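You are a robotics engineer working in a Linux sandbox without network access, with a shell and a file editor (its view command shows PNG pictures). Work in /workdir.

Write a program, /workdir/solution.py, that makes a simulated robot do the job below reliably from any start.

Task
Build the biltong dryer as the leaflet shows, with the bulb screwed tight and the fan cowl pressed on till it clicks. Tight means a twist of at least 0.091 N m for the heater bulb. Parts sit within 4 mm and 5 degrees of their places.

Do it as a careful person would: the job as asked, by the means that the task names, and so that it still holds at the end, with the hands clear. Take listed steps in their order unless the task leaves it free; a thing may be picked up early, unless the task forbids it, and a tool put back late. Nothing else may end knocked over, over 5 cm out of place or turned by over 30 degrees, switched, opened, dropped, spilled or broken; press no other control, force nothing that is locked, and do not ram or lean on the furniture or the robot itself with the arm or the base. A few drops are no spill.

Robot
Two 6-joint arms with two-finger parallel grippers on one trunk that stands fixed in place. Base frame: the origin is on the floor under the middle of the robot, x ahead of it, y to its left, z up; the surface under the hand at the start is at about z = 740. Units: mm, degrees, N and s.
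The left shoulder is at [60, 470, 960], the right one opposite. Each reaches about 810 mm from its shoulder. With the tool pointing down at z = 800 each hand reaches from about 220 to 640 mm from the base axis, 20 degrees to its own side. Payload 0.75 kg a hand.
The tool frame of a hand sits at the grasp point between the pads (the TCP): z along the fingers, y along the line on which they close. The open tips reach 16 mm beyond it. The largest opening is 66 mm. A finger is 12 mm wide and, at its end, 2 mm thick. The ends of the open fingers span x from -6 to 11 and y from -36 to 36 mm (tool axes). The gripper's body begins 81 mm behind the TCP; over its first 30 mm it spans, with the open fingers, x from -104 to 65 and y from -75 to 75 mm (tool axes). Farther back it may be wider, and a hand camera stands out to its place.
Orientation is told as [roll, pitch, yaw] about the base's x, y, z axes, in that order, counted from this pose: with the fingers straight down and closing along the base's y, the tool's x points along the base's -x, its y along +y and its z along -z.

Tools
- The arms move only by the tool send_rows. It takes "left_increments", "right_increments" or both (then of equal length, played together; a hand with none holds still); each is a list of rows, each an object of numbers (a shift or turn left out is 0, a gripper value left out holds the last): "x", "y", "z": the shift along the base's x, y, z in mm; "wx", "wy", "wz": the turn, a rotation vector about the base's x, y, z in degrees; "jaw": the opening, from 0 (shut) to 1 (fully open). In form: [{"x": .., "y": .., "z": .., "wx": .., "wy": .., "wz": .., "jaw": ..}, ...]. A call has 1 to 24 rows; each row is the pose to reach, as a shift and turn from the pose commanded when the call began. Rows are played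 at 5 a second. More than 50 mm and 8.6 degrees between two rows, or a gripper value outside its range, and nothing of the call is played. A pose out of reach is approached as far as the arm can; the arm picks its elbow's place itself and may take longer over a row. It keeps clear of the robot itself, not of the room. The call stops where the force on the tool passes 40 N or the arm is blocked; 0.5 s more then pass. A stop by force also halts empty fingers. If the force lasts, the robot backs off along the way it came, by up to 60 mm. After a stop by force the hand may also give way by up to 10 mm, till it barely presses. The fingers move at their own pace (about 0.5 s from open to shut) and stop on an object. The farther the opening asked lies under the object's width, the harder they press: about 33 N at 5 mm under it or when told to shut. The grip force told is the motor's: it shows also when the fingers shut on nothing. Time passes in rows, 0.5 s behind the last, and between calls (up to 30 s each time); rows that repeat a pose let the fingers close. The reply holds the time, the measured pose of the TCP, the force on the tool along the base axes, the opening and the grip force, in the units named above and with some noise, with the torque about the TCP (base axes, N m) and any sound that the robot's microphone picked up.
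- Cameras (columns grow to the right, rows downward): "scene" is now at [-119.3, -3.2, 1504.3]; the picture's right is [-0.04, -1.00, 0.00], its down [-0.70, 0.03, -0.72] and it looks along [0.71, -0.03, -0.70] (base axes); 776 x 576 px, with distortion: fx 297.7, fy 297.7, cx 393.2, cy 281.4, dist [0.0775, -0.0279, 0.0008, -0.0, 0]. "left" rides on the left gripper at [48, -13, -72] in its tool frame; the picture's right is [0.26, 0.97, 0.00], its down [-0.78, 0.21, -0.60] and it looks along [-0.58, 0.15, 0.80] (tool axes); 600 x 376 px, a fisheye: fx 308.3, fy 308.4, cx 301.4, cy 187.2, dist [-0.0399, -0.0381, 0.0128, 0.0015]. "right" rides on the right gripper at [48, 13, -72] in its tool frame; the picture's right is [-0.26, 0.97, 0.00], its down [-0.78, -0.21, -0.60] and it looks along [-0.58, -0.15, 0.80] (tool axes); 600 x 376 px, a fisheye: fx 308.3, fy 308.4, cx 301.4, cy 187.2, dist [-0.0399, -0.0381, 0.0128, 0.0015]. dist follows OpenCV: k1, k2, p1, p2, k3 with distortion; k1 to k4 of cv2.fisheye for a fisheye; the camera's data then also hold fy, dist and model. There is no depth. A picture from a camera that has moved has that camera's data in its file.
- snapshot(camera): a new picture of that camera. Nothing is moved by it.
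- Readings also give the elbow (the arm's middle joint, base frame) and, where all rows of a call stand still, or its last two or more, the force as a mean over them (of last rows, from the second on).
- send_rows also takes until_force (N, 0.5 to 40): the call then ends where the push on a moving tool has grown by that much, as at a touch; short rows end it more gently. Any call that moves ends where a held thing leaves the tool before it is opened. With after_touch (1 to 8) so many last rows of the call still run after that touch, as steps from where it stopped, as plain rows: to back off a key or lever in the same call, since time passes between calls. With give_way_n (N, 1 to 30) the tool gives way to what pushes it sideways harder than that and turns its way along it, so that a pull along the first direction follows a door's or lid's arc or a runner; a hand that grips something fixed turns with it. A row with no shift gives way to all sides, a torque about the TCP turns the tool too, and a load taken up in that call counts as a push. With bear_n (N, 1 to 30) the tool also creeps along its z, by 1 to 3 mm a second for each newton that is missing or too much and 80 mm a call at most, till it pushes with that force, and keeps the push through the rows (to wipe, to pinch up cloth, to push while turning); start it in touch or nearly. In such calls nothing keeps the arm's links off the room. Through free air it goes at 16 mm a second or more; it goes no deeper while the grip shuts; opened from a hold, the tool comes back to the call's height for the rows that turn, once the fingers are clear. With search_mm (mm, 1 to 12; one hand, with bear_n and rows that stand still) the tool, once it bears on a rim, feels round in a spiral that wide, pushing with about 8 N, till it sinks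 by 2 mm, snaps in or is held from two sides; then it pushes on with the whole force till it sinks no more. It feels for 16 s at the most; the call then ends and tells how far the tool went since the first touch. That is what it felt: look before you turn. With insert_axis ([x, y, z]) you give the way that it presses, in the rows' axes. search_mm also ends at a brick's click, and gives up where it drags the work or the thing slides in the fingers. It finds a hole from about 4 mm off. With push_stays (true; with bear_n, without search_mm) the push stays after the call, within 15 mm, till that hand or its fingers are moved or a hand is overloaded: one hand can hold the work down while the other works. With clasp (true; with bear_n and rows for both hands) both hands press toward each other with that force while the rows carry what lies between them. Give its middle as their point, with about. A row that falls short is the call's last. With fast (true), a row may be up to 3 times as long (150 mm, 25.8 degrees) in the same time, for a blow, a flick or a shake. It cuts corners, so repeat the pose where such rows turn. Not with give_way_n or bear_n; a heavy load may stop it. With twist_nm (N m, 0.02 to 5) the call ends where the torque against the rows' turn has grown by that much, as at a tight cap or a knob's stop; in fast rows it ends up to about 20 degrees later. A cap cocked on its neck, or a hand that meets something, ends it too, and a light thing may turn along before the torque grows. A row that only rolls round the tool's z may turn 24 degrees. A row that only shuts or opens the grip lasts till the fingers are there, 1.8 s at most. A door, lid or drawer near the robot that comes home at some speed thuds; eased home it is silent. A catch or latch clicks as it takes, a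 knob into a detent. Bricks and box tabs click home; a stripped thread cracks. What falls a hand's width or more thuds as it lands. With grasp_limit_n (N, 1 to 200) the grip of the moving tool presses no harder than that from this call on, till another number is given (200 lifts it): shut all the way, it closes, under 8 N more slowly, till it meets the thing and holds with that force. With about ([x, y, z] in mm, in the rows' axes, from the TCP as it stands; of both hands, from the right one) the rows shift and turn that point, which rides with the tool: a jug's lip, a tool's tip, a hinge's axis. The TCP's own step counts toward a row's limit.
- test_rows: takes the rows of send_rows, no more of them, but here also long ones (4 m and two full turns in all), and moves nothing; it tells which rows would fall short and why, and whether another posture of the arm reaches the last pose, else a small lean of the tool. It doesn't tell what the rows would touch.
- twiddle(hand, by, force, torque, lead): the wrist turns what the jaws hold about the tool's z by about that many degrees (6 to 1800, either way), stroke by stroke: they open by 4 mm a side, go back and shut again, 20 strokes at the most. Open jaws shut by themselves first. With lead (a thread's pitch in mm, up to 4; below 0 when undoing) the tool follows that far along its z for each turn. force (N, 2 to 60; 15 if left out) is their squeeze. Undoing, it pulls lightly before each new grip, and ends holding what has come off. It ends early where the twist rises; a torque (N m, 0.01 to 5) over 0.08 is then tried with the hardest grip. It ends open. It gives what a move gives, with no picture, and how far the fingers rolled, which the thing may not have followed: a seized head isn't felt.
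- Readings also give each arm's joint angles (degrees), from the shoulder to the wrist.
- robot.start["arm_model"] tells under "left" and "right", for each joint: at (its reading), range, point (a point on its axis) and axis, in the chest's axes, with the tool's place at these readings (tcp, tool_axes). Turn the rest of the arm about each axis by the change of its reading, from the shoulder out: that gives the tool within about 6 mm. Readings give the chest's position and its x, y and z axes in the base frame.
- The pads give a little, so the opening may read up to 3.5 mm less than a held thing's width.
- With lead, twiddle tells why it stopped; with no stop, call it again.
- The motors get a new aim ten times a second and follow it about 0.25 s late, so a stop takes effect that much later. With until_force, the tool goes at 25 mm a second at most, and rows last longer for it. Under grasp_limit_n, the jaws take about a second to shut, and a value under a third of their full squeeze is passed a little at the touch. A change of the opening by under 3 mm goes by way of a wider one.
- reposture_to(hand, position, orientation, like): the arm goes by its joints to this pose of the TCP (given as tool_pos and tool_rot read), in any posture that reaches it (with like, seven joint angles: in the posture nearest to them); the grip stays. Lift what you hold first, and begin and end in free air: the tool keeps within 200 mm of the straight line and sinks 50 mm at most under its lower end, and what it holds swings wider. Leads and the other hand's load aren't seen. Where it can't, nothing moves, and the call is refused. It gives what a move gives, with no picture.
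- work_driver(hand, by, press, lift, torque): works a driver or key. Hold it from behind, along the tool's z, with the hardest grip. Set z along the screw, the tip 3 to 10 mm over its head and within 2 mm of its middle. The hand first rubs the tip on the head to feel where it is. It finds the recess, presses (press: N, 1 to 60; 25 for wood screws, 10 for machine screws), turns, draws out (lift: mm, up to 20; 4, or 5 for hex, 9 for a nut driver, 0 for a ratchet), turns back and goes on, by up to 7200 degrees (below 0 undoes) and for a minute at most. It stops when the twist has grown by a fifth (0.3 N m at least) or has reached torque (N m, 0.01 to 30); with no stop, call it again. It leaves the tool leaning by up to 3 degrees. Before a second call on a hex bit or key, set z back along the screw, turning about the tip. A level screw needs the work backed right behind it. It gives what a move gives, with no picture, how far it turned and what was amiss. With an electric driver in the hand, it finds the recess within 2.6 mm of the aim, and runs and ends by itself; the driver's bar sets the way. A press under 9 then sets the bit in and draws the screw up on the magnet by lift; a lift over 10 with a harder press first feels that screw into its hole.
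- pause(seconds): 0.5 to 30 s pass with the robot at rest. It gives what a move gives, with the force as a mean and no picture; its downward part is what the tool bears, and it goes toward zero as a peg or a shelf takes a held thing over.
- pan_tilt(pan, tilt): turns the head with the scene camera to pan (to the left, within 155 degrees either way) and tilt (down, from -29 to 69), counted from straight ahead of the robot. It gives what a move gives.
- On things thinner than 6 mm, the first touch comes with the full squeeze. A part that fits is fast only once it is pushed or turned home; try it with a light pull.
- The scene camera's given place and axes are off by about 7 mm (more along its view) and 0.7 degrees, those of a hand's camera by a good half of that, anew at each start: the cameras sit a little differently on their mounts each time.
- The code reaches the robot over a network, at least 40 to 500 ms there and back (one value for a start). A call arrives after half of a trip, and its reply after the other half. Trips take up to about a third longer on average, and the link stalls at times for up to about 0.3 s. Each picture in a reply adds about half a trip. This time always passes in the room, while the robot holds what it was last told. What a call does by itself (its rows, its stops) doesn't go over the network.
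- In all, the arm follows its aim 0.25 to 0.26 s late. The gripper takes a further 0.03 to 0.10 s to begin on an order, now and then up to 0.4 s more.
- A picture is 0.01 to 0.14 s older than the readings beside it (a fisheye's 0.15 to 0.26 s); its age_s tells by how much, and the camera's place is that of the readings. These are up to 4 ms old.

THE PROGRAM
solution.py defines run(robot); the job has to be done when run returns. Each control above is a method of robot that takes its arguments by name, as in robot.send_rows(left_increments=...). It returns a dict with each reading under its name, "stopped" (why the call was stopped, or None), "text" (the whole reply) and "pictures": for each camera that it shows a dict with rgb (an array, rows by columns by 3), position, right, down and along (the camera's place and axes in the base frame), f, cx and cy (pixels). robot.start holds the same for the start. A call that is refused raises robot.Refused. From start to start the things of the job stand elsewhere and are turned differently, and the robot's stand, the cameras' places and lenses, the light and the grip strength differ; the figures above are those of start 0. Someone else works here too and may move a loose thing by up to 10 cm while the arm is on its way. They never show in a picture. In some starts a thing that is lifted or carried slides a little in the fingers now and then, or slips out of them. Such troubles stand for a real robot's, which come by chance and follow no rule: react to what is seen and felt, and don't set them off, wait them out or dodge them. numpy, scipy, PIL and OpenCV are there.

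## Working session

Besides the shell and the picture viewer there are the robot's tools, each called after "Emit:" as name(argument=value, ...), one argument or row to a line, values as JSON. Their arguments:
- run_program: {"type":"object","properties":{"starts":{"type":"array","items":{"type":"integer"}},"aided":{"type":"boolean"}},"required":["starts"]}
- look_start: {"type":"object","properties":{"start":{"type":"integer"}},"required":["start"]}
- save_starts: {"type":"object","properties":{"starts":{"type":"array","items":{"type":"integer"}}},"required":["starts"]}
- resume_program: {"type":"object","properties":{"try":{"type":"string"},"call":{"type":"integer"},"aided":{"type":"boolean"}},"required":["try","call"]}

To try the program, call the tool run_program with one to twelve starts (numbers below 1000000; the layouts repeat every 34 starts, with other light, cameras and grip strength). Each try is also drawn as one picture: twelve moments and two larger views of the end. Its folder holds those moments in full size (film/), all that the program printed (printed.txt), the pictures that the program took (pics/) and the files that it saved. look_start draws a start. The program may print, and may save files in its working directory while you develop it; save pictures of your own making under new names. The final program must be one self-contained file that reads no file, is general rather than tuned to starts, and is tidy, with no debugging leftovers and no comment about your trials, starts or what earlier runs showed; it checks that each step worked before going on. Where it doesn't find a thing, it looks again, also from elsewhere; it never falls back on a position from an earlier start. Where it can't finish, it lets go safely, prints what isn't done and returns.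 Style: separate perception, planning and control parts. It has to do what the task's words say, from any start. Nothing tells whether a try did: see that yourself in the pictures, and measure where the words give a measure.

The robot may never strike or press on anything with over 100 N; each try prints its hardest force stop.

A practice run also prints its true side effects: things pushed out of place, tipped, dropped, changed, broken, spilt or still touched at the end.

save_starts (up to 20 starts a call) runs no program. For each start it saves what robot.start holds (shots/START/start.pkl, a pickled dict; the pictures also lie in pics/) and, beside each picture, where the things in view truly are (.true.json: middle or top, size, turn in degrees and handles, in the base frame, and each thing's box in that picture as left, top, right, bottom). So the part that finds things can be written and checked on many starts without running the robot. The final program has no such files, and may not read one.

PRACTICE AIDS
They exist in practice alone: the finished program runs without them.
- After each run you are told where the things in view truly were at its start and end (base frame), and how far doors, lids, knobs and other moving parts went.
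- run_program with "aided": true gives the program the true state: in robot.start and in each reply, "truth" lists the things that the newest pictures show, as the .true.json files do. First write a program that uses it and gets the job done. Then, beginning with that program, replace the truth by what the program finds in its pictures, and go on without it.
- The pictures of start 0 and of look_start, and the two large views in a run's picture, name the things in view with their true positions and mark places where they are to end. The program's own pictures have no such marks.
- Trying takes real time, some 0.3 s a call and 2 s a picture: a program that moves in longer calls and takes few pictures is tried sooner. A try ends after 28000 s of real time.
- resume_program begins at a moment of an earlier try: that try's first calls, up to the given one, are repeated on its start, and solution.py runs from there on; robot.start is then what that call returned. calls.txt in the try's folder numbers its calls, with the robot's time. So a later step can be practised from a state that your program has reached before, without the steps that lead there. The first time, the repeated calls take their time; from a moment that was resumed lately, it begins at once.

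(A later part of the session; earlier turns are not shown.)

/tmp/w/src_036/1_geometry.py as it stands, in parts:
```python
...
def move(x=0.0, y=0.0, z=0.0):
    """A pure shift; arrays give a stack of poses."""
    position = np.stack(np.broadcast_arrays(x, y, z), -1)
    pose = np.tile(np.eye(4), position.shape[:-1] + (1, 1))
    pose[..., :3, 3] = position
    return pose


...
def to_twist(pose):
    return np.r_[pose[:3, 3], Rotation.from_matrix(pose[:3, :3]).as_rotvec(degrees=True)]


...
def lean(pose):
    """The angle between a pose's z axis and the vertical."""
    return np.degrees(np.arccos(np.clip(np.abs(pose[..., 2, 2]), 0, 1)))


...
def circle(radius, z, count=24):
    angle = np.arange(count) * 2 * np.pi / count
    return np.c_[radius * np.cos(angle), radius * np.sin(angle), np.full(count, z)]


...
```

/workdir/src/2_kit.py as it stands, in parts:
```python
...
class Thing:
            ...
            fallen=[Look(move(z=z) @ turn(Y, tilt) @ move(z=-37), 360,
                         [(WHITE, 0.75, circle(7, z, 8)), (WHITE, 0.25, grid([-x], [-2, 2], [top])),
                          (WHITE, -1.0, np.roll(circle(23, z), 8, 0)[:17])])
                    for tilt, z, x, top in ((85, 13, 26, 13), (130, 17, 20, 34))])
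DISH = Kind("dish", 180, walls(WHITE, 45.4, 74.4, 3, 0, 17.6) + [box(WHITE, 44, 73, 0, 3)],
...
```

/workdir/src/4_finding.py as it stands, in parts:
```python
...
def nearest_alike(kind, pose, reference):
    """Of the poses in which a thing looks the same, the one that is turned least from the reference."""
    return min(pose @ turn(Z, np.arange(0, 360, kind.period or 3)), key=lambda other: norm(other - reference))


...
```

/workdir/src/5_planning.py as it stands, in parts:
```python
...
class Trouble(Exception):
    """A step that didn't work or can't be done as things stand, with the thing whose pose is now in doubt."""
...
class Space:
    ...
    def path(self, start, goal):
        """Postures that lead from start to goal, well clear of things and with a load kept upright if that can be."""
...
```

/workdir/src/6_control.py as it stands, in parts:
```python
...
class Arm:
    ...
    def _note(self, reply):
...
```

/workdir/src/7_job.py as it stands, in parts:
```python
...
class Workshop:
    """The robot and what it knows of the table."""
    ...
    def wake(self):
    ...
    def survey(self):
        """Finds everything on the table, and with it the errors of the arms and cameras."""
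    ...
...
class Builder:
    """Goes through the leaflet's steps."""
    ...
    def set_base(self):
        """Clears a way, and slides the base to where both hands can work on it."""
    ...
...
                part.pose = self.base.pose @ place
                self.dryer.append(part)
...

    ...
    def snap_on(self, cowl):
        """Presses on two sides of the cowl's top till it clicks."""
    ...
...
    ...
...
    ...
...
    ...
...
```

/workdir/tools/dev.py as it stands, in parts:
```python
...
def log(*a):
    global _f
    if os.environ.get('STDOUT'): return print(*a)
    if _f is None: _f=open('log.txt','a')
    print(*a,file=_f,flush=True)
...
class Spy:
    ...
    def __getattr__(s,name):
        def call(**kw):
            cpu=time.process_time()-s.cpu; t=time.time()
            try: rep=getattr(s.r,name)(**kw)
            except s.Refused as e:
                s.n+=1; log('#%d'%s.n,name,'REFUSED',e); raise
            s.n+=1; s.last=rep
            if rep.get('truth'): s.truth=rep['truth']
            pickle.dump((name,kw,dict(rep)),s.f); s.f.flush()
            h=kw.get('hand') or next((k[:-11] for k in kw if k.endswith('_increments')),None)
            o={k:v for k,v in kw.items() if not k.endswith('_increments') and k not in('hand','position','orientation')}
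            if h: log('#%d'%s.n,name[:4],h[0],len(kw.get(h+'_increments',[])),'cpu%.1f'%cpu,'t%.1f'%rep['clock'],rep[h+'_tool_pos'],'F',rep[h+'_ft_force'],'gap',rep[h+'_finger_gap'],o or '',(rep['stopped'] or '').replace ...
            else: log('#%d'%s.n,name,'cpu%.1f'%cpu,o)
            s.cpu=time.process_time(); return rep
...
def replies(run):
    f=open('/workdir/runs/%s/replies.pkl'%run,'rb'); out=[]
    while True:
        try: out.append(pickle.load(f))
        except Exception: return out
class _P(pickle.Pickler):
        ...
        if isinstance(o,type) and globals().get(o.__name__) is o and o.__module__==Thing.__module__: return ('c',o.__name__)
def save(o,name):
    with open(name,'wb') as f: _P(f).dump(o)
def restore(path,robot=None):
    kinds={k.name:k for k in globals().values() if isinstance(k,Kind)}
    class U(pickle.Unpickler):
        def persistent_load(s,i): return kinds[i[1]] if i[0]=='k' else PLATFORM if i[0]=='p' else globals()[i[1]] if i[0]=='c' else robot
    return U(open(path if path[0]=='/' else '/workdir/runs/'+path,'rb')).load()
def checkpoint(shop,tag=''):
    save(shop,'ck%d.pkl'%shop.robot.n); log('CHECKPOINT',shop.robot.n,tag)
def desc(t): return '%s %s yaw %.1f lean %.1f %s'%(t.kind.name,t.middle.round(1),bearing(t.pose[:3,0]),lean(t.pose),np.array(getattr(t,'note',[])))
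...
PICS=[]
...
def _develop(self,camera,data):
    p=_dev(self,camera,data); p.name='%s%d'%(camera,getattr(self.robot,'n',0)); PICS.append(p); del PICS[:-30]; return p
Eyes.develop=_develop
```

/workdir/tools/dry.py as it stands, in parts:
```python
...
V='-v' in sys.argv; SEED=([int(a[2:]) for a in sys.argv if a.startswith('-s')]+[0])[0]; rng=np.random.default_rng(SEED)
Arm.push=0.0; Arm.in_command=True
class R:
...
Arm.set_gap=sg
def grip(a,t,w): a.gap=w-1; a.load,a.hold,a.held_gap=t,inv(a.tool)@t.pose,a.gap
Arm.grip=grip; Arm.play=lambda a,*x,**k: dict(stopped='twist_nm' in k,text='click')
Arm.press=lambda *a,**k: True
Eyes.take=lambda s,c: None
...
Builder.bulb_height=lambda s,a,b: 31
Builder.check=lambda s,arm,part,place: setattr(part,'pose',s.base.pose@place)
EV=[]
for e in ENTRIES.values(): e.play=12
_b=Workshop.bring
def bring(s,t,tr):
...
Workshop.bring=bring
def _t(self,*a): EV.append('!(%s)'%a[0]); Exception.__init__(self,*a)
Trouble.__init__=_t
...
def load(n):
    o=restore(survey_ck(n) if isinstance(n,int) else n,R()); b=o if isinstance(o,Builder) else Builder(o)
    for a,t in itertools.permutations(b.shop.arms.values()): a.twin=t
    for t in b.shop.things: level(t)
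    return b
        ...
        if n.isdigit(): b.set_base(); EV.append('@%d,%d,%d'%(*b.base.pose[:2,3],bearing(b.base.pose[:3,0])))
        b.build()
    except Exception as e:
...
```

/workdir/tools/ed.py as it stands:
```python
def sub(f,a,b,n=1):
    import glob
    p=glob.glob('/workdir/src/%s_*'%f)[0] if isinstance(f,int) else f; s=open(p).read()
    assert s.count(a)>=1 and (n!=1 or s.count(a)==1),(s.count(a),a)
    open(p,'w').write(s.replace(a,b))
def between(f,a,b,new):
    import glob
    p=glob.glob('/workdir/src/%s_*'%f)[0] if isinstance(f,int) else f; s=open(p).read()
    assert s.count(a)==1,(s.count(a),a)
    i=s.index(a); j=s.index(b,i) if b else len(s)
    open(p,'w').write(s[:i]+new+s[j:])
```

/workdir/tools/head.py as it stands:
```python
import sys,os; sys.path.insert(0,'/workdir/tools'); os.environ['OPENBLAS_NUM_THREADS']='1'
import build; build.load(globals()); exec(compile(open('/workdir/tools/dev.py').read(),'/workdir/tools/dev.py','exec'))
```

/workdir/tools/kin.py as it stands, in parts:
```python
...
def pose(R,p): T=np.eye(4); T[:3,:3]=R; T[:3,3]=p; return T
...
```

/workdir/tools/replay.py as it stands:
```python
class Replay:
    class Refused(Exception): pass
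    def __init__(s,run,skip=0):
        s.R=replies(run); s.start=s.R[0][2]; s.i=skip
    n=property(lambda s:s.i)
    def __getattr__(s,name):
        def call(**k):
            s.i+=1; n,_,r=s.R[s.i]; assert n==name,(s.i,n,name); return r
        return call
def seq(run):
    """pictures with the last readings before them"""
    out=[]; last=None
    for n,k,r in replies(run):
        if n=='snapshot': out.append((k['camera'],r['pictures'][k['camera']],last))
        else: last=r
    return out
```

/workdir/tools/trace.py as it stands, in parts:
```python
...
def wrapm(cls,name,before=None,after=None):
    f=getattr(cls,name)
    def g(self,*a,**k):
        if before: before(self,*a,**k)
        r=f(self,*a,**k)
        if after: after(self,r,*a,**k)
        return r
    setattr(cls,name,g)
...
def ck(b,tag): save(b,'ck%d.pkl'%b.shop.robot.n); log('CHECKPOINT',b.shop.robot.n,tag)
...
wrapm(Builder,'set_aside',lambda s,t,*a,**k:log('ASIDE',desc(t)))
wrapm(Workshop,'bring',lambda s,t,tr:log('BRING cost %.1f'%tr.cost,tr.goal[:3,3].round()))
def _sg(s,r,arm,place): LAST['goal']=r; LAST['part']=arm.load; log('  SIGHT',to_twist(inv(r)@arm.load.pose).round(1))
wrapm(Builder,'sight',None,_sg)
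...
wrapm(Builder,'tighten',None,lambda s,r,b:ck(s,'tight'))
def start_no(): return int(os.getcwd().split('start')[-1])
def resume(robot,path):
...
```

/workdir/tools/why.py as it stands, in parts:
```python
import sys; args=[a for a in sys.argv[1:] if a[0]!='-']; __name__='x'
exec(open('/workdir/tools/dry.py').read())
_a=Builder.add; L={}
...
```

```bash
                         for x, y, z, share in points])

    def best_sides(self, space, goal, hold):
        """The sides that can lead, easiest first."""
        choices = grid([-1, 1], [1] if self.skew[2] else [-1, 1])
        joints = joints_for(space.hand, goal @ [self.poses(self.stops + self.sweep, sides) for sides in choices] @ inv(hold))
        costs = strain(joints).max(1) - space.clearance(np.nan_to_num(joints), 25).min(1) / 4
        if not np.isfinite(costs).any():
            raise Trouble(f"the {space.hand} arm doesn't reach the place")
        return [choices[i] for i in np.argsort(costs) if costs[i] < costs.min() + 2]

    def caught(self, offset, sides):
        """Whether a part at this pose in its place's frame has its leading corner in."""
        *aside, up = (inv(self.lead(sides)) @ offset @ self.lead(sides))[:3, 3]
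        return np.abs(aside).max() < self.play and up < self.rim - 2

    def rise(self, offset):
        """How high above its place the highest corner of such a part's foot is."""
        return apply(offset, grid(*zip(self.corner, -self.corner), [0]))[:, 2].max()


def straight_entry(height, rim, stir):
    """Short parts go straight down, and are stirred round under light pressure till they drop in."""
    turns = np.arange(17) / 8
    radii, depths = np.interp(turns, (0, 1, 2), (0, stir, 0)), np.interp(turns, (0, 1.3, 2), (rim - 1, rim - 3, 0))
    spiral = np.c_[radii * np.cos(2 * np.pi * turns), radii * np.sin(2 * np.pi * turns), depths, 0 * turns]
    return Entry(height, rim, [(0, 0, rim + 6, 0)], [], spiral)


def panel_entry(half_length, swing):
    """The posts rock at a touch. Each is pushed back by an edge, and falls onto it as that slides past the slot.

    The panel comes down swung out like a door, takes the first post, pushes it back, and swings shut on the second.
    """
    first = [(0.5, y, 145, 1) for y in (4, -4, 2.5, 0)]
    second = [(x, 0, 143, share) for x, share in ((7.5, 1), (7.5, 0.2), (0, 0.2), (0, -0.3), (0, 0.15), (0, 0))]
    return Entry(185, 166, [(-12, 4, 178, 1), (-12, 4, 145, 1)], first + second + [(0, 0, 115, 0)], [(0, 0, 0, 0)],
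                 (half_length, 0), (0, 0, swing), play=6)


PANEL_SHAKE = move(0, np.array([0, 4, -4, 2, 0]), 115)
ENTRIES = {
    BULB: straight_entry(35, 8, 3),
    DISH: straight_entry(28, 3.5, 2.5),
    SHIELD: straight_entry(72, 8, 1.5),
    POST: Entry(42, 24, [(-5, -5, 29, 1)], [(-5, -5, 21, 1), (4, 4, 19.5, 1)],
                [(4, 4, 14.5, 0.55), (1, 1, 7.5, 0), (0, 0, 0, 0)], (10, 10), (11.5, 11.5, 0), push=1.5, play=2.0),
    MESH: panel_entry(49, 9.5),
    PANE: panel_entry(84, 5.7),
    ROD: straight_entry(30, 8, 0),
    LID: Entry(30, 8, [(5, 5, 17, 1), (5, 5, 3.5, 1)], [(-3, -3, 3, 1), (-2.5, -2.5, 0, 0)], [(0, 0, 0, 0)],
               (100, 65), (3, 4.5, 0)),
    FAN: Entry(32, 12.3, [(-4, -4, 18, 1)], [(-4, -4, 10, 1), (3, 3, 8.5, 1)], [(3, 3, 3, 0), (0, 0, 0, 0)],
               (20, 20), (10, 10, 0), push=1.0),
    COWL: Entry(45, 12.3, [(2, 2, 29, 1), (2, 2, 10, 1)], [(-3, -3, 8, 1), (-2, -2, 3, 0)], [(0, 0, 0, 0)],
                (25, 25), (6, 6, 0)),
}
''')
# ---- control
sub(6,'''self.held_gap = self.command = None
        self.push, self.in_command = 0.0, False''','''self.held_gap = self.origin = self.command = None
        self.push, self.in_command, self.heard_click = 0.0, False, False''')
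sub(6,'''        if self.twin and reply["stopped"]:''','''        self.heard_click |= "click" in reply["text"]
        if self.twin and reply["stopped"]:''')
sub(6,'''            raise Trouble(f"the {lost.kind.name} slipped out of the fingers")''','''            lost.pose = self.origin
            raise Trouble(f"the {lost.kind.name} slipped out of the fingers", lost)''')
sub(6,'''        self.load, self.hold, self.held_gap = thing, inv(self.tool) @ thing.pose, self.gap
''','''        self.load, self.origin, self.hold, self.held_gap = thing, thing.pose, inv(self.tool) @ thing.pose, self.gap
''')
sub(6,'''missed the {thing.kind.name}")''','''missed the {thing.kind.name}", thing)''')
between(6,'    def press(self',None,'''    def press(self, tool):
        """Presses down harder and harder till a click is heard, and eases off again."""
        posture = joints_for(self.hand, tool)
        for push in (4, 10, 16, 22, 28, 33, 37):
            self.follow([self.joints, posture], push=push)
            if self.heard_click:
                break
        self.follow([self.joints, posture], push=push / 2)
''')
sub(6,'''{reply['stopped']}")
        return reply
''','''{reply['stopped']}")
''')
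E
python /tmp/w/e1.py; cat > src/7_job.py <<'E'


# ======================================================================================
# The job
# ======================================================================================

LARGE_KINDS = (BASE, LID, STAND, LEAFLET, RACK, TRAY)
SMALL_KINDS = (COWL, DISH, DISH, SHIELD, FAN, BULB, ROD, ROD, ROD)
TIGHT, BULB_HOME = 0.14, 31.3


class Workshop:
    """The robot and what it knows of the table."""

    def __init__(self, robot):
        self.robot = robot
        self.arms = {hand: Arm(robot, hand) for hand in HANDS}
        for arm, twin in itertools.permutations(self.arms.values()):
            arm.twin = twin
        self.eyes = Eyes(robot, self.arms)
        self.things, self.table = [PLATFORM], None

    def all(self, *kinds):
        return [thing for thing in self.things if thing.kind in kinds]

    def all_but(self, *things):
        return [thing for thing in self.things if thing not in things]

    def lacks(self, kind):
        return len(self.all(kind)) < (LARGE_KINDS + SMALL_KINDS).count(kind)

    def space(self, arm, gap=None, more=()):
        load = arm.load and Thing(arm.load.kind, arm.hold)
        return Space(arm.hand, self.all_but(arm.load) + arm.twin.pieces() + list(more), gap or arm.gap, load)

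    def travel(self, arm, joints):
        arm.follow(self.space(arm).path(arm.joints, joints))

    def park(self, arm):
        posture = parking_posture(arm.hand)
        if way_length(arm.joints, posture) > 40:
            self.travel(arm, posture)

    def wake(self):
        for hand, arm in self.arms.items():
            find_mount(arm.calibration, self.eyes.develop(hand, self.robot.start["pictures"][hand]), WIDEST_GAP)
            arm.lose_command()
        for arm in sorted(self.arms.values(), key=lambda arm: -abs(arm.tool[1, 3])):
            if arm.tool[2, 3] < 1030:
                arm.follow([arm.joints, arm.joints - [0, (1040 - arm.tool[2, 3]) / 6, 0, 0, 0, 0]])
            self.park(arm)
        self.robot.pan_tilt(pan=0, tilt=50)

    def discover(self, kinds, pictures):
        """Enters those of the lacking things that the pictures show. Returns them in groups that move as one."""
        groups = []
        for kind in filter(self.lacks, kinds):
            group = new_group(kind)
            spread = ON_ANYTHING if kind in SMALL_KINDS else ROUGHLY if kind is LEAFLET else ON_TABLE
            if spot(group, pictures, self.things, WORK_AREA, spread, (0, 14) if kind in SMALL_KINDS else (0,)):
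                self.things += group
                groups.append(group)
        return groups

    def survey(self):
        """Finds everything on the table, and with it the errors of the arms and cameras."""
        overview = self.eyes.take("scene")
        given, self.table = overview.pose, find_table(overview)
        pictures, slack, landmarks = [overview], [Freedom([overview], overview.pose, (5, 5, 9, 0.5, 0.5, 0.5))], []

        def add_landmarks():
            landmarks.extend(Freedom(group, group[0].pose, ON_TABLE)
                             for group in self.discover(LARGE_KINDS, pictures) if group[0].kind is not LEAFLET)

        add_landmarks()
        adjust(pictures, [], landmarks, slack, (3, 2))
        tour = Tour(self.table, WORK_AREA)
        for hand, arm in self.arms.items():
            for lowest, margin in ((1040, 75), (1020, 70), (980, 60), (900, 50), (880, 45), (880, 45)):
                if self.go_to_view(arm, tour, self.all(BASE, LID, TRAY, STAND), lowest, margin):
                    picture = self.eyes.take(hand)
                    pictures.append(picture)
                    register(picture, arm.calibration, [thing for group in landmarks for thing in group.members])
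                    slack.append(Freedom([picture], picture.pose, UNSTEADY))
            self.park(arm)
            add_landmarks()
        adjust(pictures, [arm.calibration for arm in self.arms.values()], landmarks, slack, (12, 8, 5, 3, 2))
        self.eyes.head_error = inv(given) @ overview.pose
        self.discover(SMALL_KINDS * 2, pictures)
        self.look_for(*LARGE_KINDS, *SMALL_KINDS)

    def go_to_view(self, arm, tour, landmarks=(), lowest=880, margin=45):
        """Takes a hand to its next view, high up while a tall thing is yet to be found. Returns whether it got there."""
        if any(map(self.lacks, (STAND, RACK, LEAFLET))):
            lowest = 1040
        for _ in range(3):
            with contextlib.suppress(Trouble):
                self.travel(arm, tour.next_view(self.space(arm), arm.calibration.mount, landmarks, lowest, margin))
                return True
        return False

    def views(self, area, height, rounds):
        """Yields more and more pictures of an area, from the head and from the hands that are free."""
        tour = Tour(self.table, area, height)
        free = sorted((arm for arm in self.arms.values() if not arm.load),
                      key=lambda arm: norm(area.mean(0) - SHOULDER[arm.hand][:2]))
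        for arm in free:
            self.park(arm)
        pictures = [self.eyes.take("scene")]
        for arm in itertools.islice(itertools.cycle(free), rounds):
            pictures += [self.eyes.take(arm.hand) for _ in range(2) if self.go_to_view(arm, tour)]
            self.park(arm)
            yield pictures

    def look_for(self, *kinds):
        """Looks the table over again if a thing of these kinds is lacking."""
        if any(map(self.lacks, kinds)):
            for pictures in self.views(WORK_AREA, TABLE_Z + 20, 4):
                self.discover(kinds, pictures)
                if not any(map(self.lacks, kinds)):
                    break

    def find_again(self, group):
        """Looks for things that move as one: first near their last known pose, then all over the table."""
        thing, scene = group[0], self.all_but(*group)
        spread, floors = (ON_ANYTHING, (0, 14, 31)) if thing.kind in PLACES else (ON_TABLE, (0,))
        for area, height, rounds in ((around(thing.middle, 130), thing.middle[2], 2), (WORK_AREA, TABLE_Z + 20, 4)):
            for pictures in self.views(area, height, rounds):
                if spot(group, pictures, scene, area, spread, floors, [thing.pose]):
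                    return
        raise Trouble(f"the {thing.kind.name} is nowhere to be seen", thing)

    def open_wide(self, arm):
        if self.space(arm, WIDEST_GAP).clearance(arm.joints) > 4:
            arm.set_gap(WIDEST_GAP)

    def take(self, thing, grip):
        """Looks at a thing from close by and grips it. Returns the arm."""
        arm, gap = self.arms[grip.hand], min(grip.width + OPEN_TO_TAKE, WIDEST_GAP)
        self.park(arm.twin)
        above = joints_for(arm.hand, thing.pose @ grip.pose @ move(z=-grip.back_off))
        if self.space(arm).clearance(above) < 8:
            arm.set_gap(gap)
        self.travel(arm, above)
        if not refine([thing], [self.eyes.take(arm.hand)], self.things, NUDGED):
            raise Trouble(f"the {thing.kind.name} isn't where it was", thing)
        planned = thing.pose
        arm.set_gap(gap)
        arm.glide(planned @ grip.pose)
        arm.settle(planned @ grip.pose, tolerance=COARSE)
        arm.grip(thing, grip.width)
        slide = difference(arm.hold @ grip.pose @ PINCH, PINCH) * [1, 0, 1, 0, 1, 0]
        arm.hold = displaced(PINCH, slide) @ inv(grip.held @ PINCH)
        thing.pose = arm.tool @ arm.hold
        return arm

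    def fetch(self, thing, grip):
        """Takes a thing and lifts it. Returns the arm."""
        arm = self.take(thing, grip)
        arm.glide(move(z=GRIPS[thing.kind].lift) @ arm.tool, 50)
        return arm

    def bring(self, arm, pose):
        self.travel(arm, joints_for(arm.hand, pose @ inv(arm.hold)))

    def leave(self, arm, back_off):
        arm.release()
        for way in (arm.tool @ move(z=-back_off), move(z=back_off) @ arm.tool):
            with contextlib.suppress(Trouble):
                arm.glide(way)
                break
        self.open_wide(arm)

    def put_down(self, arm, goal, back_off):
        thing = arm.load
        self.bring(arm, move(z=GRIPS[thing.kind].lift) @ goal)
        fit([self.eyes.take(arm.hand)], [thing], [Freedom([thing], arm.tool @ PINCH, IN_HAND)], self.things, (14, 8, 5, 3, 2))
        arm.hold = inv(arm.tool) @ thing.pose
        arm.carry(move(z=[6]) @ goal, 80)
        arm.carry(move(z=[-3]) @ goal, 25)
        thing.pose = goal
        self.leave(arm, back_off)
        if not refine([thing], [self.eyes.take(arm.hand)], self.things, NUDGED):
            raise Trouble(f"the {thing.kind.name} didn't stay where it was put", thing)

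    def clear_hands(self):
        """Puts back what is held, and takes both hands out of the work."""
        for arm in sorted(self.arms.values(), key=lambda arm: (bool(arm.load), -arm.tool[2, 3])):
            for _ in range(3):
                with contextlib.suppress(Trouble):
                    if arm.load and arm.load.pose[2, 3] > arm.origin[2, 3] + 10:
                        self.put_down(arm, arm.origin, 50)
                    elif self.space(arm).clearance(arm.joints) < 20:
                        self.leave(arm, 30)
                    self.park(arm)
                    self.open_wide(arm)
                    break


class Builder:
    """Goes through the leaflet's steps."""

    def __init__(self, shop):
        if shop.lacks(BASE):
            raise Trouble("the base is nowhere to be seen")
        self.shop, self.dryer = shop, shop.all(BASE)
        self.base, = self.dryer
        self.base_is_set = self.bulb_is_tight = False

    @property
    def cowl_has_clicked(self):
        return any(arm.heard_click for arm in self.shop.arms.values())

    def loose(self, *kinds):
        return [thing for thing in self.shop.all(*kinds) if thing not in self.dryer]

    def set_aside(self, part, base, place=None, keep_out=()):
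        """Puts a part down on a free spot of the table, from where it can get on to its place."""
        shop, others = self.shop, self.shop.all_but(part)
        goal = base @ (PLACES[part.kind][len(PLACES[part.kind]) // 2] if place is None else place)
        for look in part.kind.looks[:2]:
            transfer = resting_place(part, goal, shop.table, others, scene_before(part.kind, others, base), list(keep_out), look.attitude)
            if transfer:
                shop.put_down(shop.fetch(part, transfer.grip), transfer.goal, transfer.grip.back_off)
                return
        raise Trouble(f"the {part.kind.name} can't be taken anywhere")

    def uncover(self, part, base, keep_out=()):
        """Sets aside what lies on a part or keeps the hands from it."""
        for other in self.loose(*STEADY):
            if other is not part and lies_on(other, part):
                self.set_aside(other, base, keep_out=keep_out)
        near = sorted((other for other in self.loose(POST, *STEADY) if other is not part),
                      key=lambda other: norm((other.middle - part.middle)[:2]))[:5]
        for count in range(3):
            cost, blockers = min(((taking_cost(part, self.shop.all_but(part, *some)), some)
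                                  for some in itertools.combinations(near, count)), key=lambda pair: pair[0], default=(0, ()))
            if cost < 25:
                for other in blockers:
                    self.set_aside(other, base, keep_out=[*keep_out, Thing(ELBOW_ROOM, move(*part.middle))])
                return

    def set_base(self):
        """Clears a way, and slides the base to where both hands can work on it."""
        shop, base = self.shop, self.base
        route, in_way = base_route(base, shop.things, shop.table)
        keep_out = [Thing(BASE, pose) for pose in route[::-2]]
        for thing in in_way:
            if floor_gaps(BASE, route, [thing]).min() < 10:
                self.uncover(thing, route[-1], keep_out)
                self.set_aside(thing, route[-1], keep_out=keep_out)
        while len(route) > 1:
            grip, count = sliding_grip(route, shop.all_but(base))
            arm = shop.take(base, grip)
            for leg in np.array_split(route[count - 1:0:-2][::-1], 1 + count // 14):
                arm.carry(leg, 80, 3.0)
                arm.origin = leg[-1]
            base.pose, route = route[count - 1], route[count - 1:]
            shop.leave(arm, grip.back_off)
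            if not refine([base], [shop.eyes.take(arm.hand)], shop.things, ON_TABLE):
                raise Trouble("the base didn't get to where it was slid", base)
        self.base_is_set = True

    def watch(self, arm, poses):
        """Brings the other hand's camera to where it sees the load, clear of where that is to go."""
        shop, watcher = self.shop, arm.twin
        swept = [piece for joints in joints_for(arm.hand, poses @ inv(arm.hold)) for piece in arm_pieces(arm.hand, joints, arm.gap)]
        shop.open_wide(watcher)
        shop.travel(watcher, watching_posture(shop.space(watcher, more=swept), watcher.calibration.mount, arm.load,
                                              landmarks_for(arm.load.kind, self.dryer), arm.tool[:3, 1]))

    def sight(self, arm, place):
        """Measures how the load lies in the hand. Returns its place as this arm has to aim for it, and the pictures."""
        shop, part = self.shop, arm.load
        pictures = [shop.eyes.take(hand) for hand in (arm.twin.hand, arm.hand)][::-1]
        part.pose, standing = arm.tool @ arm.hold, self.base.pose
        correction, part_shown, dryer_shown = relate(part, arm.tool @ PINCH, IN_HAND, self.dryer, pictures, shop.things)
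        if dryer_shown < 0.33:
            put_at(self.dryer, standing)
            raise Trouble("the dryer isn't where it was", self.base)
        if part_shown < 0.22:
            raise Trouble(f"the {part.kind.name} can't be made out in the hand")
        arm.hold = inv(correction @ arm.tool) @ part.pose
        part.pose = arm.tool @ arm.hold
        return inv(correction) @ self.base.pose @ place, pictures

    def span(self, place, pictures):
        """From the top of one post at a panel's place to that of the other."""
        goal = self.base.pose @ place
        posts = [post for post in self.dryer if post.kind is POST and abs((inv(goal) @ post.pose)[1, 3]) < 20]
        tops, qualities = post_tops(posts, pictures, self.shop.things)
        if min(qualities) < 0.22:
            raise Trouble("a post isn't seen in its socket", posts[np.argmin(qualities)])
        return (tops[1] - tops[0]) @ goal[:3, :2]

    def sweep(self, arm, place, goal, sides, upright):
        """Sweeps the load's leading corner home. Returns the place as last seen, and whether the load is in."""
        part, entry = arm.load, ENTRIES[arm.load.kind]
        poses = entry.poses(entry.sweep, sides)
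        for _ in range(3):
            arm.carry(goal @ poses, 30, entry.push)
            if part.kind in PANELS:
                arm.settle(goal @ poses[-1], arm.hold, entry.tolerance)
            goal, pictures = self.sight(arm, place)
            caught = entry.caught(inv(goal) @ part.pose, sides)
            if part.kind in PANELS:
                caught &= np.all(np.abs(self.span(place, pictures) - upright) < (2, 5))
            if caught:
                break
            poses = PANEL_SHAKE if part.kind in PANELS else poses[-1:]
        return goal, caught

    def lower(self, arm, goal, sides):
        """Takes the load the rest of the way down, a panel only as far as the hand is clear. Returns whether it went."""
        part, entry, stop = arm.load, ENTRIES[arm.load.kind], 0.0
        if part.kind in PANELS:
            stop = lowest_release(Space(arm.hand, self.dryer, arm.gap + OPEN_TO_LEAVE), goal @ inv(arm.hold))
        arm.carry(goal @ move(z=stop) @ entry.poses(entry.finish, sides), 50, 1.5)
        return entry.rise(inv(goal) @ part.pose) < stop + (9 if part.kind in (COWL, *PANELS) else 3)

    def insert(self, arm, place):
        """Puts the load into its place, beginning anew from above wherever it doesn't go in."""
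        part, entry, goal = arm.load, ENTRIES[arm.load.kind], self.base.pose @ place
        self.shop.bring(arm, goal @ move(z=entry.height))
        choices = entry.best_sides(self.shop.space(arm), goal, arm.hold)
        self.watch(arm, goal @ [np.eye(4), *(entry.poses(entry.stops, sides)[0] for sides in choices)])
        for sides in itertools.islice(itertools.cycle(choices), 3):
            goal, _ = self.sight(arm, place)
            for index, stop in enumerate(entry.poses(entry.stops, sides)):
                arm.carry([goal @ stop], 40 if index else 100)
                arm.settle(goal @ stop @ entry.lead(sides), arm.hold @ entry.lead(sides), entry.tolerance if index else COARSE)
                if not index:
                    goal, pictures = self.sight(arm, place)
                    upright = self.span(place, pictures) if part.kind in PANELS else None
            caught = not entry.sweep
            try:
                if not caught:
                    goal, caught = self.sweep(arm, place, goal, sides, upright)
                if caught and self.lower(arm, goal, sides):
                    return
            except Trouble:
                if not arm.load:
                    raise
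            arm.carry([move(z=entry.height - (inv(goal) @ part.pose)[2, 3]) @ part.pose], 60)
        raise Trouble(f"the {part.kind.name} doesn't go in")

    def deliver(self, arm, place):
        """Inserts the load. Where that fails with the load still in the hand, it is watched from elsewhere."""
        for tries_left in (2, 1, 0):
            try:
                self.insert(arm, place)
                return
            except Trouble as trouble:
                if not (arm.load and tries_left):
                    raise
                self.shop.park(arm.twin)
                if trouble.thing is self.base:
                    self.shop.find_again(self.dryer)

    def check(self, arm, part, place):
        """Looks whether a part that was let go sits in its place."""
        shop = self.shop
        pictures = [shop.eyes.take(hand) for hand in (arm.hand, arm.twin.hand)]
        part.pose = self.base.pose @ place
        _, shown, _ = relate(part, part.pose @ move(*part.kind.bounds.middle), (2, 2, 2, 2, 2, 2), self.dryer, pictures, shop.things)
        if shown < 0.25 or not self.adopt(part):
            raise Trouble(f"the {part.kind.name} doesn't sit in its place", part)

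    def adopt(self, part):
        """Counts a part to the dryer if it sits in one of its places."""
        for place in self.open_places(part.kind):
            if sits_at(part, self.base.pose @ place):
                part.pose = self.base.pose @ place
                self.dryer.append(part)
        return part in self.dryer

    def add(self, part, place):
        """Fetches a part, by way of the table if no one grip serves, and puts it in its place."""
        shop, base = self.shop, self.base
        self.uncover(part, base.pose)
        transfer = Transfer(part.kind, part.pose, base.pose @ place, shop.all_but(part))
        for most in (16 if part.kind in STEADY else 30, 40):
            if transfer.cost > most and part.kind not in PANELS:
                self.set_aside(part, base.pose, place)
                transfer = Transfer(part.kind, part.pose, base.pose @ place, shop.all_but(part))
        if not transfer.grip:
            raise Trouble(f"no grip takes the {part.kind.name} to its place")
        arm = shop.fetch(part, transfer.grip)
        self.deliver(arm, place)
        shop.leave(arm, transfer.grip.back_off)
        self.check(arm, part, place)

    def bulb_height(self, arm, bulb):
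        picture = self.shop.eyes.take(arm.hand)
        if not refine(self.dryer, [picture], self.shop.things, NUDGED):
            raise Trouble("the dryer isn't where it was", self.base)
        if not refine([bulb], [picture], self.shop.things, ALONG_AXIS):
            raise Trouble("the bulb isn't in its holder", bulb)
        return bulb.pose[2, 3] - self.base.pose[2, 3]

    def tighten(self, bulb):
        """Screws the bulb down stroke by stroke, while the other hand keeps the base from turning along."""
        shop, base = self.shop, self.base
        hand, start, hold = screwing_plan(base.pose, shop.all_but(base))
        arm = shop.arms[hand]
        holder, grip = arm.twin, inv(base.pose) @ tool_pose(hand, start)
        shop.park(holder)
        shop.travel(arm, joints_for(hand, move(z=45) @ base.pose @ grip))
        holder.set_gap(2)
        shop.travel(holder, joints_for(holder.hand, move(z=25) @ tool_pose(holder.hand, hold)))
        self.bulb_height(arm, bulb)
        holder.follow([holder.joints, hold], 60)
        stops = 0
        for _ in range(16):
            if not holder.push:
                holder.follow([holder.joints, hold], push=10)
            arm.follow([arm.joints, joints_for(hand, base.pose @ grip)], 110, 40)
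            arm.settle(base.pose @ grip, tolerance=COARSE)
            arm.grip(Thing(BULB, bulb.pose), 25.6)
            stops = stops + 1 if arm.screw(np.linspace(0, STROKE / 3 if stops else STROKE, 23), TIGHT) else 0
            arm.set_gap(40)
            self.bulb_is_tight = self.bulb_height(arm, bulb) < BULB_HOME + 2.5 and stops >= 2
            if self.bulb_is_tight:
                break
        for hand, rise in ((arm, 45), (holder, 25)):
            hand.glide(move(z=rise) @ hand.tool)
            shop.open_wide(hand)
        if not self.bulb_is_tight:
            raise Trouble("the bulb doesn't come tight")

    def snap_on(self, cowl):
        """Presses on two sides of the cowl's top till it clicks."""
        shop = self.shop
        hand, posture = pressing_plan(cowl.pose, shop.all_but(cowl))
        arm, touch = shop.arms[hand], inv(cowl.pose) @ tool_pose(hand, posture)
        shop.park(arm.twin)
        shop.travel(arm, joints_for(hand, move(z=25) @ cowl.pose @ touch))
        if not refine([cowl], [shop.eyes.take(hand)], shop.things, NUDGED):
            raise Trouble("the cowl isn't on the collar", cowl)
        arm.glide(move(z=10) @ cowl.pose @ touch, gap=45)
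        arm.settle(move(z=10) @ cowl.pose @ touch, tolerance=COARSE)
        arm.glide(cowl.pose @ touch, 30)
        arm.press(cowl.pose @ touch)
        arm.glide(move(z=35) @ arm.tool)
        if not self.cowl_has_clicked:
            raise Trouble("the cowl doesn't click", cowl)

    def bring_forward(self):
        """Moves the last parts away from where the dryer's walls would shut them off."""
        for part in self.loose(ROD, LID, FAN, COWL):
            others = self.shop.all_but(part)
            if taking_cost(part, scene_before(part.kind, others, self.base.pose)) > taking_cost(part, others) + 6:
                self.uncover(part, self.base.pose)
                self.set_aside(part, self.base.pose)

    def open_places(self, kind):
        filled = [part.middle for part in self.dryer if part.kind is kind]
        return [place for place in PLACES[kind]
                if all(norm(Thing(kind, self.base.pose @ place).middle - middle) > 20 for middle in filled)]

    def add_all(self, kind):
        while places := self.open_places(kind):
            if kind in (POST, *PANELS):
                self.bring_forward()
            self.shop.look_for({POST: STAND, MESH: RACK, PANE: RACK}.get(kind, kind))
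            parts = self.loose(kind)
            if not parts:
                raise Trouble(f"a {kind.name} is nowhere to be seen")
            i, j = next_transfer(parts, self.base.pose @ places, self.shop.things)
            self.add(parts[i], places[j])

    def go_on(self):
        """Does the steps that are left, in their order."""
        if not self.base_is_set:
            self.set_base()
        for kind in PLACES:
            self.add_all(kind)
            if kind is BULB and not self.bulb_is_tight:
                self.tighten(*self.shop.all(BULB))
        if not self.cowl_has_clicked:
            self.snap_on(*self.shop.all(COWL))

    def trace(self, thing):
        """Finds out where a thing is whose pose is in doubt."""
        shop = self.shop
        if thing is self.base:
            shop.find_again(self.dryer)
        elif thing in shop.things:
            if thing in self.dryer:
                self.dryer.remove(thing)
            for bearer in shop.all(STAND, RACK):
                held = [part for part in self.loose(POST, *PANELS) if lies_on(part, bearer)]
                if thing in held:
                    shop.find_again([bearer, *held])
            shop.find_again([thing])
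            self.adopt(thing)

    def build(self):
        """Builds the dryer. After a trouble it clears the hands, looks anew and goes on, till that is of no use."""
        troubles, doubt = collections.Counter(), None
        while True:
            try:
                self.trace(doubt)
                self.go_on()
                return
            except Trouble as trouble:
                print(f"Trouble: {trouble}")
                troubles[str(trouble)] += 1
                if troubles[str(trouble)] > 4 or troubles.total() > 16:
                    raise
                doubt = trouble.thing
                self.shop.clear_hands()

    def undone(self):
        missing = [f"{len(places)} x {kind.name}" for kind in PLACES if (places := self.open_places(kind))]
        return missing + ["tightening the bulb"] * (not self.bulb_is_tight) + ["the cowl's click"] * (not self.cowl_has_clicked)


def run(robot):
    shop, builder = Workshop(robot), None
    try:
        shop.wake()
        shop.survey()
        builder = Builder(shop)
        builder.build()
        print("The dryer is built.")
    except (Trouble, robot.Refused) as trouble:
        print(f"Stopped, as {trouble}. Not done:", ", ".join(builder.undone()) if builder else "the whole build")
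    shop.clear_hands()
E
python - <<'E'
exec(open('/workdir/tools/ed.py').read())
sub(5,'''Grip = collections''','''PANELS = (MESH, PANE)
Grip = collections''')
sub(5,'''def straight_entry(''','''def lowest_release(space, tool):
    """How far above a tool pose the hand has to stay to be clear."""
    heights = np.arange(0, 50, 3)
    room = space.clearance(np.nan_to_num(joints_for(space.hand, move(z=heights) @ tool)), 10)
    return heights[np.argmax(room > min(-2, room.max() - 1))]


def straight_entry(''')
sub(5,'def parking_posture(hand, swing=0.0):','def parking_posture(hand):')
sub(5,''' + [swing, 0, 0, 0, 0, 0]''','')
E
cd /tmp/w; cat > t7.py <<'E'
import os; os.environ['STDOUT']='1'
exec(open('/workdir/tools/head.py').read())
for f in ('s23','s28'):
    things,pics=restore('/tmp/w/%s.pkl'%f); pics=pics[-13:]
    scene=[t for t in things if t.kind is not BULB]; g=new_group(BULB); t=time.time()
    for look in BULB.looks: print([(round(float(s),2),p[:3,3].round().tolist()) for s,p in likely_poses(BULB,look,pics,scene,WORK_AREA,740)])
    print(spot(g,pics,scene,WORK_AREA,ON_ANYTHING,(0,14)),desc(g[0]),g[0].pose[:3,2],time.time()-t)
E
python t7.py; python -c "
import pickle;f=open('/workdir/runs/035_start23/replies.pkl','rb');r=pickle.load(f)[2];print(r.keys())"
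```

```text
[(0.42, [519.0, -183.0, 740.0]), (0.27, [267.0, -276.0, 740.0]), (0.26, [711.0, -27.0, 740.0]), (0.25, [495.0, -177.0, 740.0])]
[(0.7, [531.0, -160.0, 750.0]), (0.4, [522.0, -205.0, 750.0]), (0.31, [720.0, -17.0, 750.0]), (0.27, [156.0, -587.0, 750.0])]
[(0.73, [523.0, -210.0, 781.0]), (0.35, [711.0, -17.0, 781.0]), (0.32, [520.0, -180.0, 781.0]), (0.31, [166.0, -567.0, 781.0])]
True bulb [ 523.1 -186.4  764.8] yaw -123.5 lean 25.9 [0.58 0.9 ] [-0.43 -0.08 -0.9 ] 4.330270528793335
[(0.67, [504.0, -123.0, 740.0]), (0.34, [657.0, -519.0, 740.0]), (0.31, [759.0, -549.0, 740.0]), (0.31, [717.0, -540.0, 740.0])]
[(0.5, [675.0, -376.0, 750.0]), (0.49, [675.0, -329.0, 750.0]), (0.47, [662.0, -498.0, 750.0]), (0.44, [539.0, -141.0, 750.0])]
[(0.58, [529.0, -134.0, 781.0]), (0.48, [665.0, -366.0, 781.0]), (0.44, [662.0, -345.0, 781.0]), (0.43, [656.0, -504.0, 781.0])]
True bulb [ 503.7 -121.3  765.8] yaw -1.7 lean 0.6 [0.67 0.86] [ 0.01 -0.01  1.  ] 4.384625196456909
dict_keys(['stopped', 'text', 'clock', 'left_tool_pos', 'left_tool_rot', 'left_ft_force', 'left_ft_torque', 'left_finger_gap', 'left_grasp_force', 'left_joint angles', 'left_elbow', 'right_tool_pos', 'right_tool_rot', 'right_ft_force', 'right_ft_torque', 'right_finger_gap', 'right_grasp_force', 'right_joint angles', 'right_elbow', 'chest position', 'chest axes', 'head pan, tilt', 'truth', 'pictures', 'arm_model'])
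```

```bash
cd /workdir; python - <<'E'
exec(open('/workdir/tools/ed.py').read())
sub(2,'[(WHITE, 0.75, circle(7, z, 8)), (WHITE, 0.25,','[(WHITE, 0.6, circle(7, z, 8)), (WHITE, 0.25,')
sub(2,'(130, 17, 20, 34)','(145, 17, 16, 39)')
d='/workdir/tools/dry.py'
sub(d,"Builder.check=lambda s,arm,part,place: setattr(part,'pose',s.base.pose@place)","Builder.check=lambda s,arm,part,place: (setattr(part,'pose',s.base.pose@place),s.adopt(part))\nBuilder.span=lambda *a: np.zeros(2)\nWorkshop.find_again=lambda *a: None; Workshop.look_for=lambda *a: None\nArm.heard_click=False; Builder.base_is_set=True; Builder.bulb_is_tight=False")
sub(d,"Arm.press=lambda *a,**k: True","Arm.press=lambda a,*x: setattr(a,'heard_click',True)")
sub(d,"a.gap=w-1; ","a.gap=w-1; a.origin=t.pose; ")
between(d,'_b=Workshop.bring','def _t(','''_b=Workshop.fetch
def fetch(s,t,g):
    tr=sys._getframe(1).f_locals['transfer']
    EV.append('%s%s%.0f'%(t.kind.name.split()[-1][:4] if t.kind is not MESH else 'mesh',tr.grip.hand[0].upper() if sys._getframe(1).f_code.co_name=='add' else '>',tr.cost))
    if V: print(EV[-1],desc(t),'tilt %d'%lean(tr.grip.pose),tr.goal[:3,3].round())
    return _b(s,t,g)
Workshop.fetch=fetch
''')
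sub(d,"b.build()","b.go_on()")
E
cat tools/dryall.sh; cd /tmp/w; (python /workdir/tools/dry.py 23 25 27 29 31 > d1.txt 2>&1 &  python /workdir/tools/dry.py 26 30 32 33 > d2.txt 2>&1; wait); cat d1.txt d2.txt
```

```text
#!/bin/bash
cd /workdir; N=${N:-24}
(python tools/dry.py $* $(seq 0 2 $N) >/tmp/1 2>&1 & python tools/dry.py $* $(seq 1 2 $N) > /tmp/2 2>&1; wait); cat /tmp/1 /tmp/2 | sort -s -n | sed -E 's/ [a-z]+[LR][0-7]\b/./g'
23 31s @352,29,176 bulbR3 dishR6 dishR7 shieR1 postR3 postR1 postR1 postR2 meshL0 meshL3 paneL1 paneL7 rodL0 rodL2 rodL6 lidL1 fanR4 cowlL2
25 37s @399,131,93 bulbR4 dishL6 dishR11 shieR3 postR3 postR5 postR1 postL6 meshL0 meshL2 paneL1 paneL1 rodL5 rodL6 rodR13 lidL1 fanR9 cowlL2
27 42s @416,121,76 bulbR8 dishL6 rod>4 dishR8 shieR4 postL11 postR7 postR1 postR2 meshL0 meshL2 paneL1 paneL2 rodL0 rodL6 rodR9 lidL1 fanR7 cowlL3
29 41s dish>0 rod>0 @364,112,4 bulbR3 dishL4 dishR6 shieR2 postL8 postR3 postR1 postR3 meshL0 meshL1 paneL0 paneL1 rodL0 rodR3 rodR14 lidL0 fanR6 cowlL2
31 35s cowl>0 rod>3 @366,70,0 bulbR1 dishR6 dishL7 shieR1 postR4 postR2 postR1 postR2 meshL0 meshL2 paneL0 paneL1 rodL0 rodR3 rodR3 lidL1 fanR5 cowlL2
26 32s cowl>0 dish>1 @356,48,73 post>1 bulbR5 dishL6 dishR6 shieR3 postL1 postR0 postR0 postR3 meshL1 meshL4 paneL5 paneL12 rodR4 rodR5 rodR9 lidL1 fanR4 cowlL2
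30 28s cowl>0 @372,134,172 bulbL2 dishL6 dishR7 shieR3 postR4 postL4 postR1 postR2 meshL0 meshL1 paneL1 paneL2 rodR4 rodL6 rodR6 lidL0 fanR7 cowlL1
32 43s cowl>0 rod>1 @365,66,-4 bulbR1 dishR6 dishR6 shieR1 postL5 postR1 postR1 postR2 meshL0 meshL2 paneL2 paneL2 rodL1 rodR2 rodR2 lidL0 fanR5 cowlL2
33 48s @423,109,89 bulbL0 dishL6 rod>3 dishR8 shieR3 rod>9 postL7 postR5 postR1 postR2 meshL0 meshL3 paneL0 paneL1 rodL0 rodL2 rodR8 lidL1 fanR7 cowlL3
```

```bash
cd /workdir; python - <<'E'
exec(open('/workdir/tools/ed.py').read())
t='/workdir/tools/trace.py'
between(t,"def _t(self,*a)","def ck(","""def _t(self,m,thing=None): log('TROUBLE',m); Exception.__init__(self,m); self.thing=thing
Trouble.__init__=_t
""")
sub(t,"wrapm(Workshop,'bring',lambda s,t,tr:log('BRING cost %.1f'%tr.cost,tr.goal[:3,3].round()))\n","""wrapm(Workshop,'find_again',None,lambda s,r,g:log('REFOUND',desc(g[0])))
wrapm(Builder,'span',None,lambda s,r,*a:log('  SPAN',r.round(1)))
def _ad(s,p):
    g=min((s.base.pose@q for q in PLACES[p.kind]),key=lambda g:norm(g[:3,3]-p.pose[:3,3])); m=move(*p.kind.bounds.middle)
    log('CHECK',p.kind.name,to_twist(inv(g@m)@nearest_alike(p.kind,p.pose,g)@m).round(1))
wrapm(Builder,'adopt',_ad)
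""")
sub(t,"LAST['goal']=r; LAST['part']=arm.load; log('  SIGHT',to_twist(inv(r)@","LAST['goal']=r[0]; LAST['part']=arm.load; log('  SIGHT',to_twist(inv(r[0])@")
sub(t,"Arm.push=0.0; Arm.in_command=True","Arm.push=0.0; Arm.in_command=True; Arm.heard_click=False; Builder.base_is_set=True; Builder.bulb_is_tight=False")
sub(t,"def start_no()","""def only(*kinds):
    f=Builder.add_all
    Builder.add_all=lambda s,k:k in kinds and f(s,k)
    if BULB not in kinds: Builder.tighten=lambda *a:None
    if COWL not in kinds: Builder.snap_on=lambda *a:None
def start_no()""")
d='/workdir/tools/dev.py'
sub(d,"            cpu=time.process_time()-s.cpu; t=time.time()\n","            cpu=time.process_time()-s.cpu; t=time.time()\n            if t>T0+60*MINUTES: raise TimeoutError('dev limit')\n")
sub(d,"_f=None\n","_f=None; T0=time.time(); MINUTES=1000\n")
sub(d,"def save(o,name):\n","def save(o,name):\n    if hasattr(o,'__dict__'): o.chance=CHANCE.bit_generator.state\n")
sub(d,"    return U(open(path if path[0]=='/' else '/workdir/runs/'+path,'rb')).load()","    o=U(open(path if path[0]=='/' else '/workdir/runs/'+path,'rb')).load()\n    if hasattr(o,'chance'): CHANCE.bit_generator.state=o.chance\n    return o")
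sub(d,"del PICS[:-30]","del PICS[:-14]")
E
cat > solution.py <<'E'
exec(open('/workdir/tools/head.py').read()); exec(open('/workdir/tools/trace.py').read())
MINUTES=50
@guarded
def run(robot):
    shop=Workshop(Spy(robot)); shop.wake(); shop.survey(); checkpoint(shop,'survey')
    for t in shop.things: log('FOUND',desc(t))
    b=Builder(shop)
    if start_no() in (57,62,61,63):
        lid,=shop.all(LID); f=Builder(shop); f.base=Thing(BASE,lid.pose@inv(PLACES[LID][0])); f.dryer=[f.base,lid]
        f.go_on=lambda:(f.add_all(FAN),f.add_all(COWL),f.cowl_has_clicked or f.snap_on(*shop.all(COWL)))
        try: f.build()
        except Trouble: shop.clear_hands()
        log('TOPDONE'); 
        for t in f.dryer[2:]: shop.things.remove(t)
        only(BULB,DISH,SHIELD,POST,MESH,PANE,ROD)
    else: only(POST,MESH,PANE,ROD,LID,FAN,COWL)
    b.build(); shop.clear_hands(); log('DONE')
E
cd /tmp/w; /usr/bin/time -v python /workdir/tools/dry.py 29 2>&1 | grep -E 'Maximum res' || python - <<'E'
import subprocess,resource
subprocess.run(['python','/workdir/tools/dry.py','29']); print(resource.getrusage(resource.RUSAGE_CHILDREN).ru_maxrss)
E
free -m; df -h /workdir | tail -1; cat > t8.py <<'E'
import os; os.environ['STDOUT']='1'
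exec(open('/workdir/tools/head.py').read()); exec(open('/workdir/tools/trace.py').read()); exec(open('/workdir/tools/replay.py').read())
# survey on recorded pictures, with stubbed moves
run='036_start28'; R=replies(run); Q=seq(run)
class Rb:
    start=R[0][2]; n=0
    def pan_tilt(s,**k): pass
    def snapshot(s,camera):
        c,p,last=Q.pop(0); assert c==camera
        for a in shop.arms.values(): a._note(last)
        return dict(pictures={c:p})
Arm.follow=lambda *a,**k:None
shop=Workshop(Rb()); shop.wake(); t=time.time(); shop.survey(); print(time.time()-t)
for t in shop.things: print(desc(t))
E
python t8.py
```

```text
29 39s dish>0 rod>0 rod>7 @364,72,0 bulbR2 dishL4 dishR7 shieR1 postR4 postR2 postR2 postR1 meshL0 meshL2 paneL0 paneL1 rodL1 rodR1 rodR1 lidL1 fanR5 cowlL2
643068
               total        used        free      shared  buff/cache   available
Mem:            3984         369        3463          13         379        3615
Swap:              0           0           0
/dev/vda        252G  4.2G   77G   6% /
19.594958543777466
platform [-112.     0.   767.5] yaw 0.0 lean 0.0 []
base [435.4  50.9 764. ] yaw -2.3 lean 0.0 [0.73 0.9 ]
lid [355.7 303.5 754. ] yaw -86.3 lean 0.0 [0.66 0.93]
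post stand [ 527.4 -310.2  756. ] yaw 89.6 lean 0.1 [0.59 0.59]
post [ 526.7 -400.3  844.9] yaw 89.6 lean 0.1 []
post [ 527.1 -340.3  844.9] yaw 89.6 lean 0.1 []
post [ 527.6 -280.3  844.9] yaw 89.6 lean 0.1 []
post [ 528.  -220.3  845. ] yaw 89.6 lean 0.1 []
leaflet [ 774.6 -327.5  890.9] yaw -92.3 lean 1.2 [0.68 0.92]
panel rack [607.2 275.  764. ] yaw -113.9 lean 0.0 [0.64 0.81]
mesh panel [552.3 299.3 836.1] yaw -113.9 lean 0.0 []
mesh panel [588.9 283.1 836.1] yaw -113.9 lean 0.0 []
notched pane [625.4 266.9 836.1] yaw -113.9 lean 0.0 []
notched pane [662.  250.7 836.1] yaw -113.9 lean 0.0 []
tray [ 406.8 -254.1  750.5] yaw -90.7 lean 0.1 [0.85 0.8 ]
cowl [261.2 -22.7 754. ] yaw 5.5 lean 0.8 [0.75 0.87]
dish [ 295.3 -165.2  750.1] yaw 87.4 lean 2.5 [0.76 0.71]
dish [ 284.  -300.8  750.6] yaw 80.7 lean 5.4 [0.71 0.75]
shield [ 386.3 -441.   772.6] yaw 0.4 lean 0.7 [0.82 0.92]
fan [ 282.3 -439.2  750.7] yaw -39.1 lean 1.7 [0.64 0.78]
bulb [ 504.3 -120.6  766.1] yaw 1.2 lean 0.5 [0.7  0.91]
rod [598.1 -77.5 744.7] yaw -20.4 lean 0.8 [0.78 0.94]
rod [ 323.4 -216.6  749.3] yaw 62.7 lean 3.9 [0.78 0.9 ]
rod [ 620.6 -261.8  743.8] yaw 64.3 lean 0.0 [0.76 0.93]
```

```bash
cd /tmp/w; cat > t9.py <<'E'
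import sys; sys.argv=['x']
exec(open('/workdir/tools/dry.py').read().split("if __name__")[0])
import tracemalloc,resource; print('rss0',resource.getrusage(0).ru_maxrss); tracemalloc.start(); P={}
def w(name):
    f=globals()[name]
    def g(*a,**k):
        c=tracemalloc.get_traced_memory()[0]; tracemalloc.reset_peak(); r=f(*a,**k); key=name+(':'+a[1].name+str(a[2].ndim) if name=='handling_costs' else ''); P[key]=max(P.get(key,0),(tracemalloc.get_traced_memory()[1]-c)>>20); return r
    globals()[name]=g
for n in 'handling_costs floor_gaps edge_gaps cheapest_ways allotment_costs screwing_plan watching_posture shortest_route pressing_plan sliding_grip'.split(): w(n)
b=load(29); b.set_base(); b.go_on(); print(P)
E
python t9.py
```

```text
rss0 144032
{'floor_gaps': 61, 'edge_gaps': 168, 'cheapest_ways': 18, 'handling_costs:post2': 5, 'handling_costs:post3': 61, 'allotment_costs': 438, 'handling_costs:mesh panel2': 10, 'handling_costs:mesh panel3': 104, 'handling_costs:notched pane2': 42, 'handling_costs:notched pane3': 437, 'handling_costs:lid2': 3, 'handling_costs:lid3': 41, 'handling_costs:dish2': 5, 'handling_costs:dish3': 12, 'shortest_route': 8, 'handling_costs:rod2': 102, 'handling_costs:rod3': 196, 'handling_costs:base2': 14, 'sliding_grip': 5, 'handling_costs:bulb2': 45, 'watching_posture': 17, 'screwing_plan': 4, 'handling_costs:shield2': 41, 'handling_costs:cowl2': 4, 'handling_costs:fan2': 3, 'pressing_plan': 3}
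```

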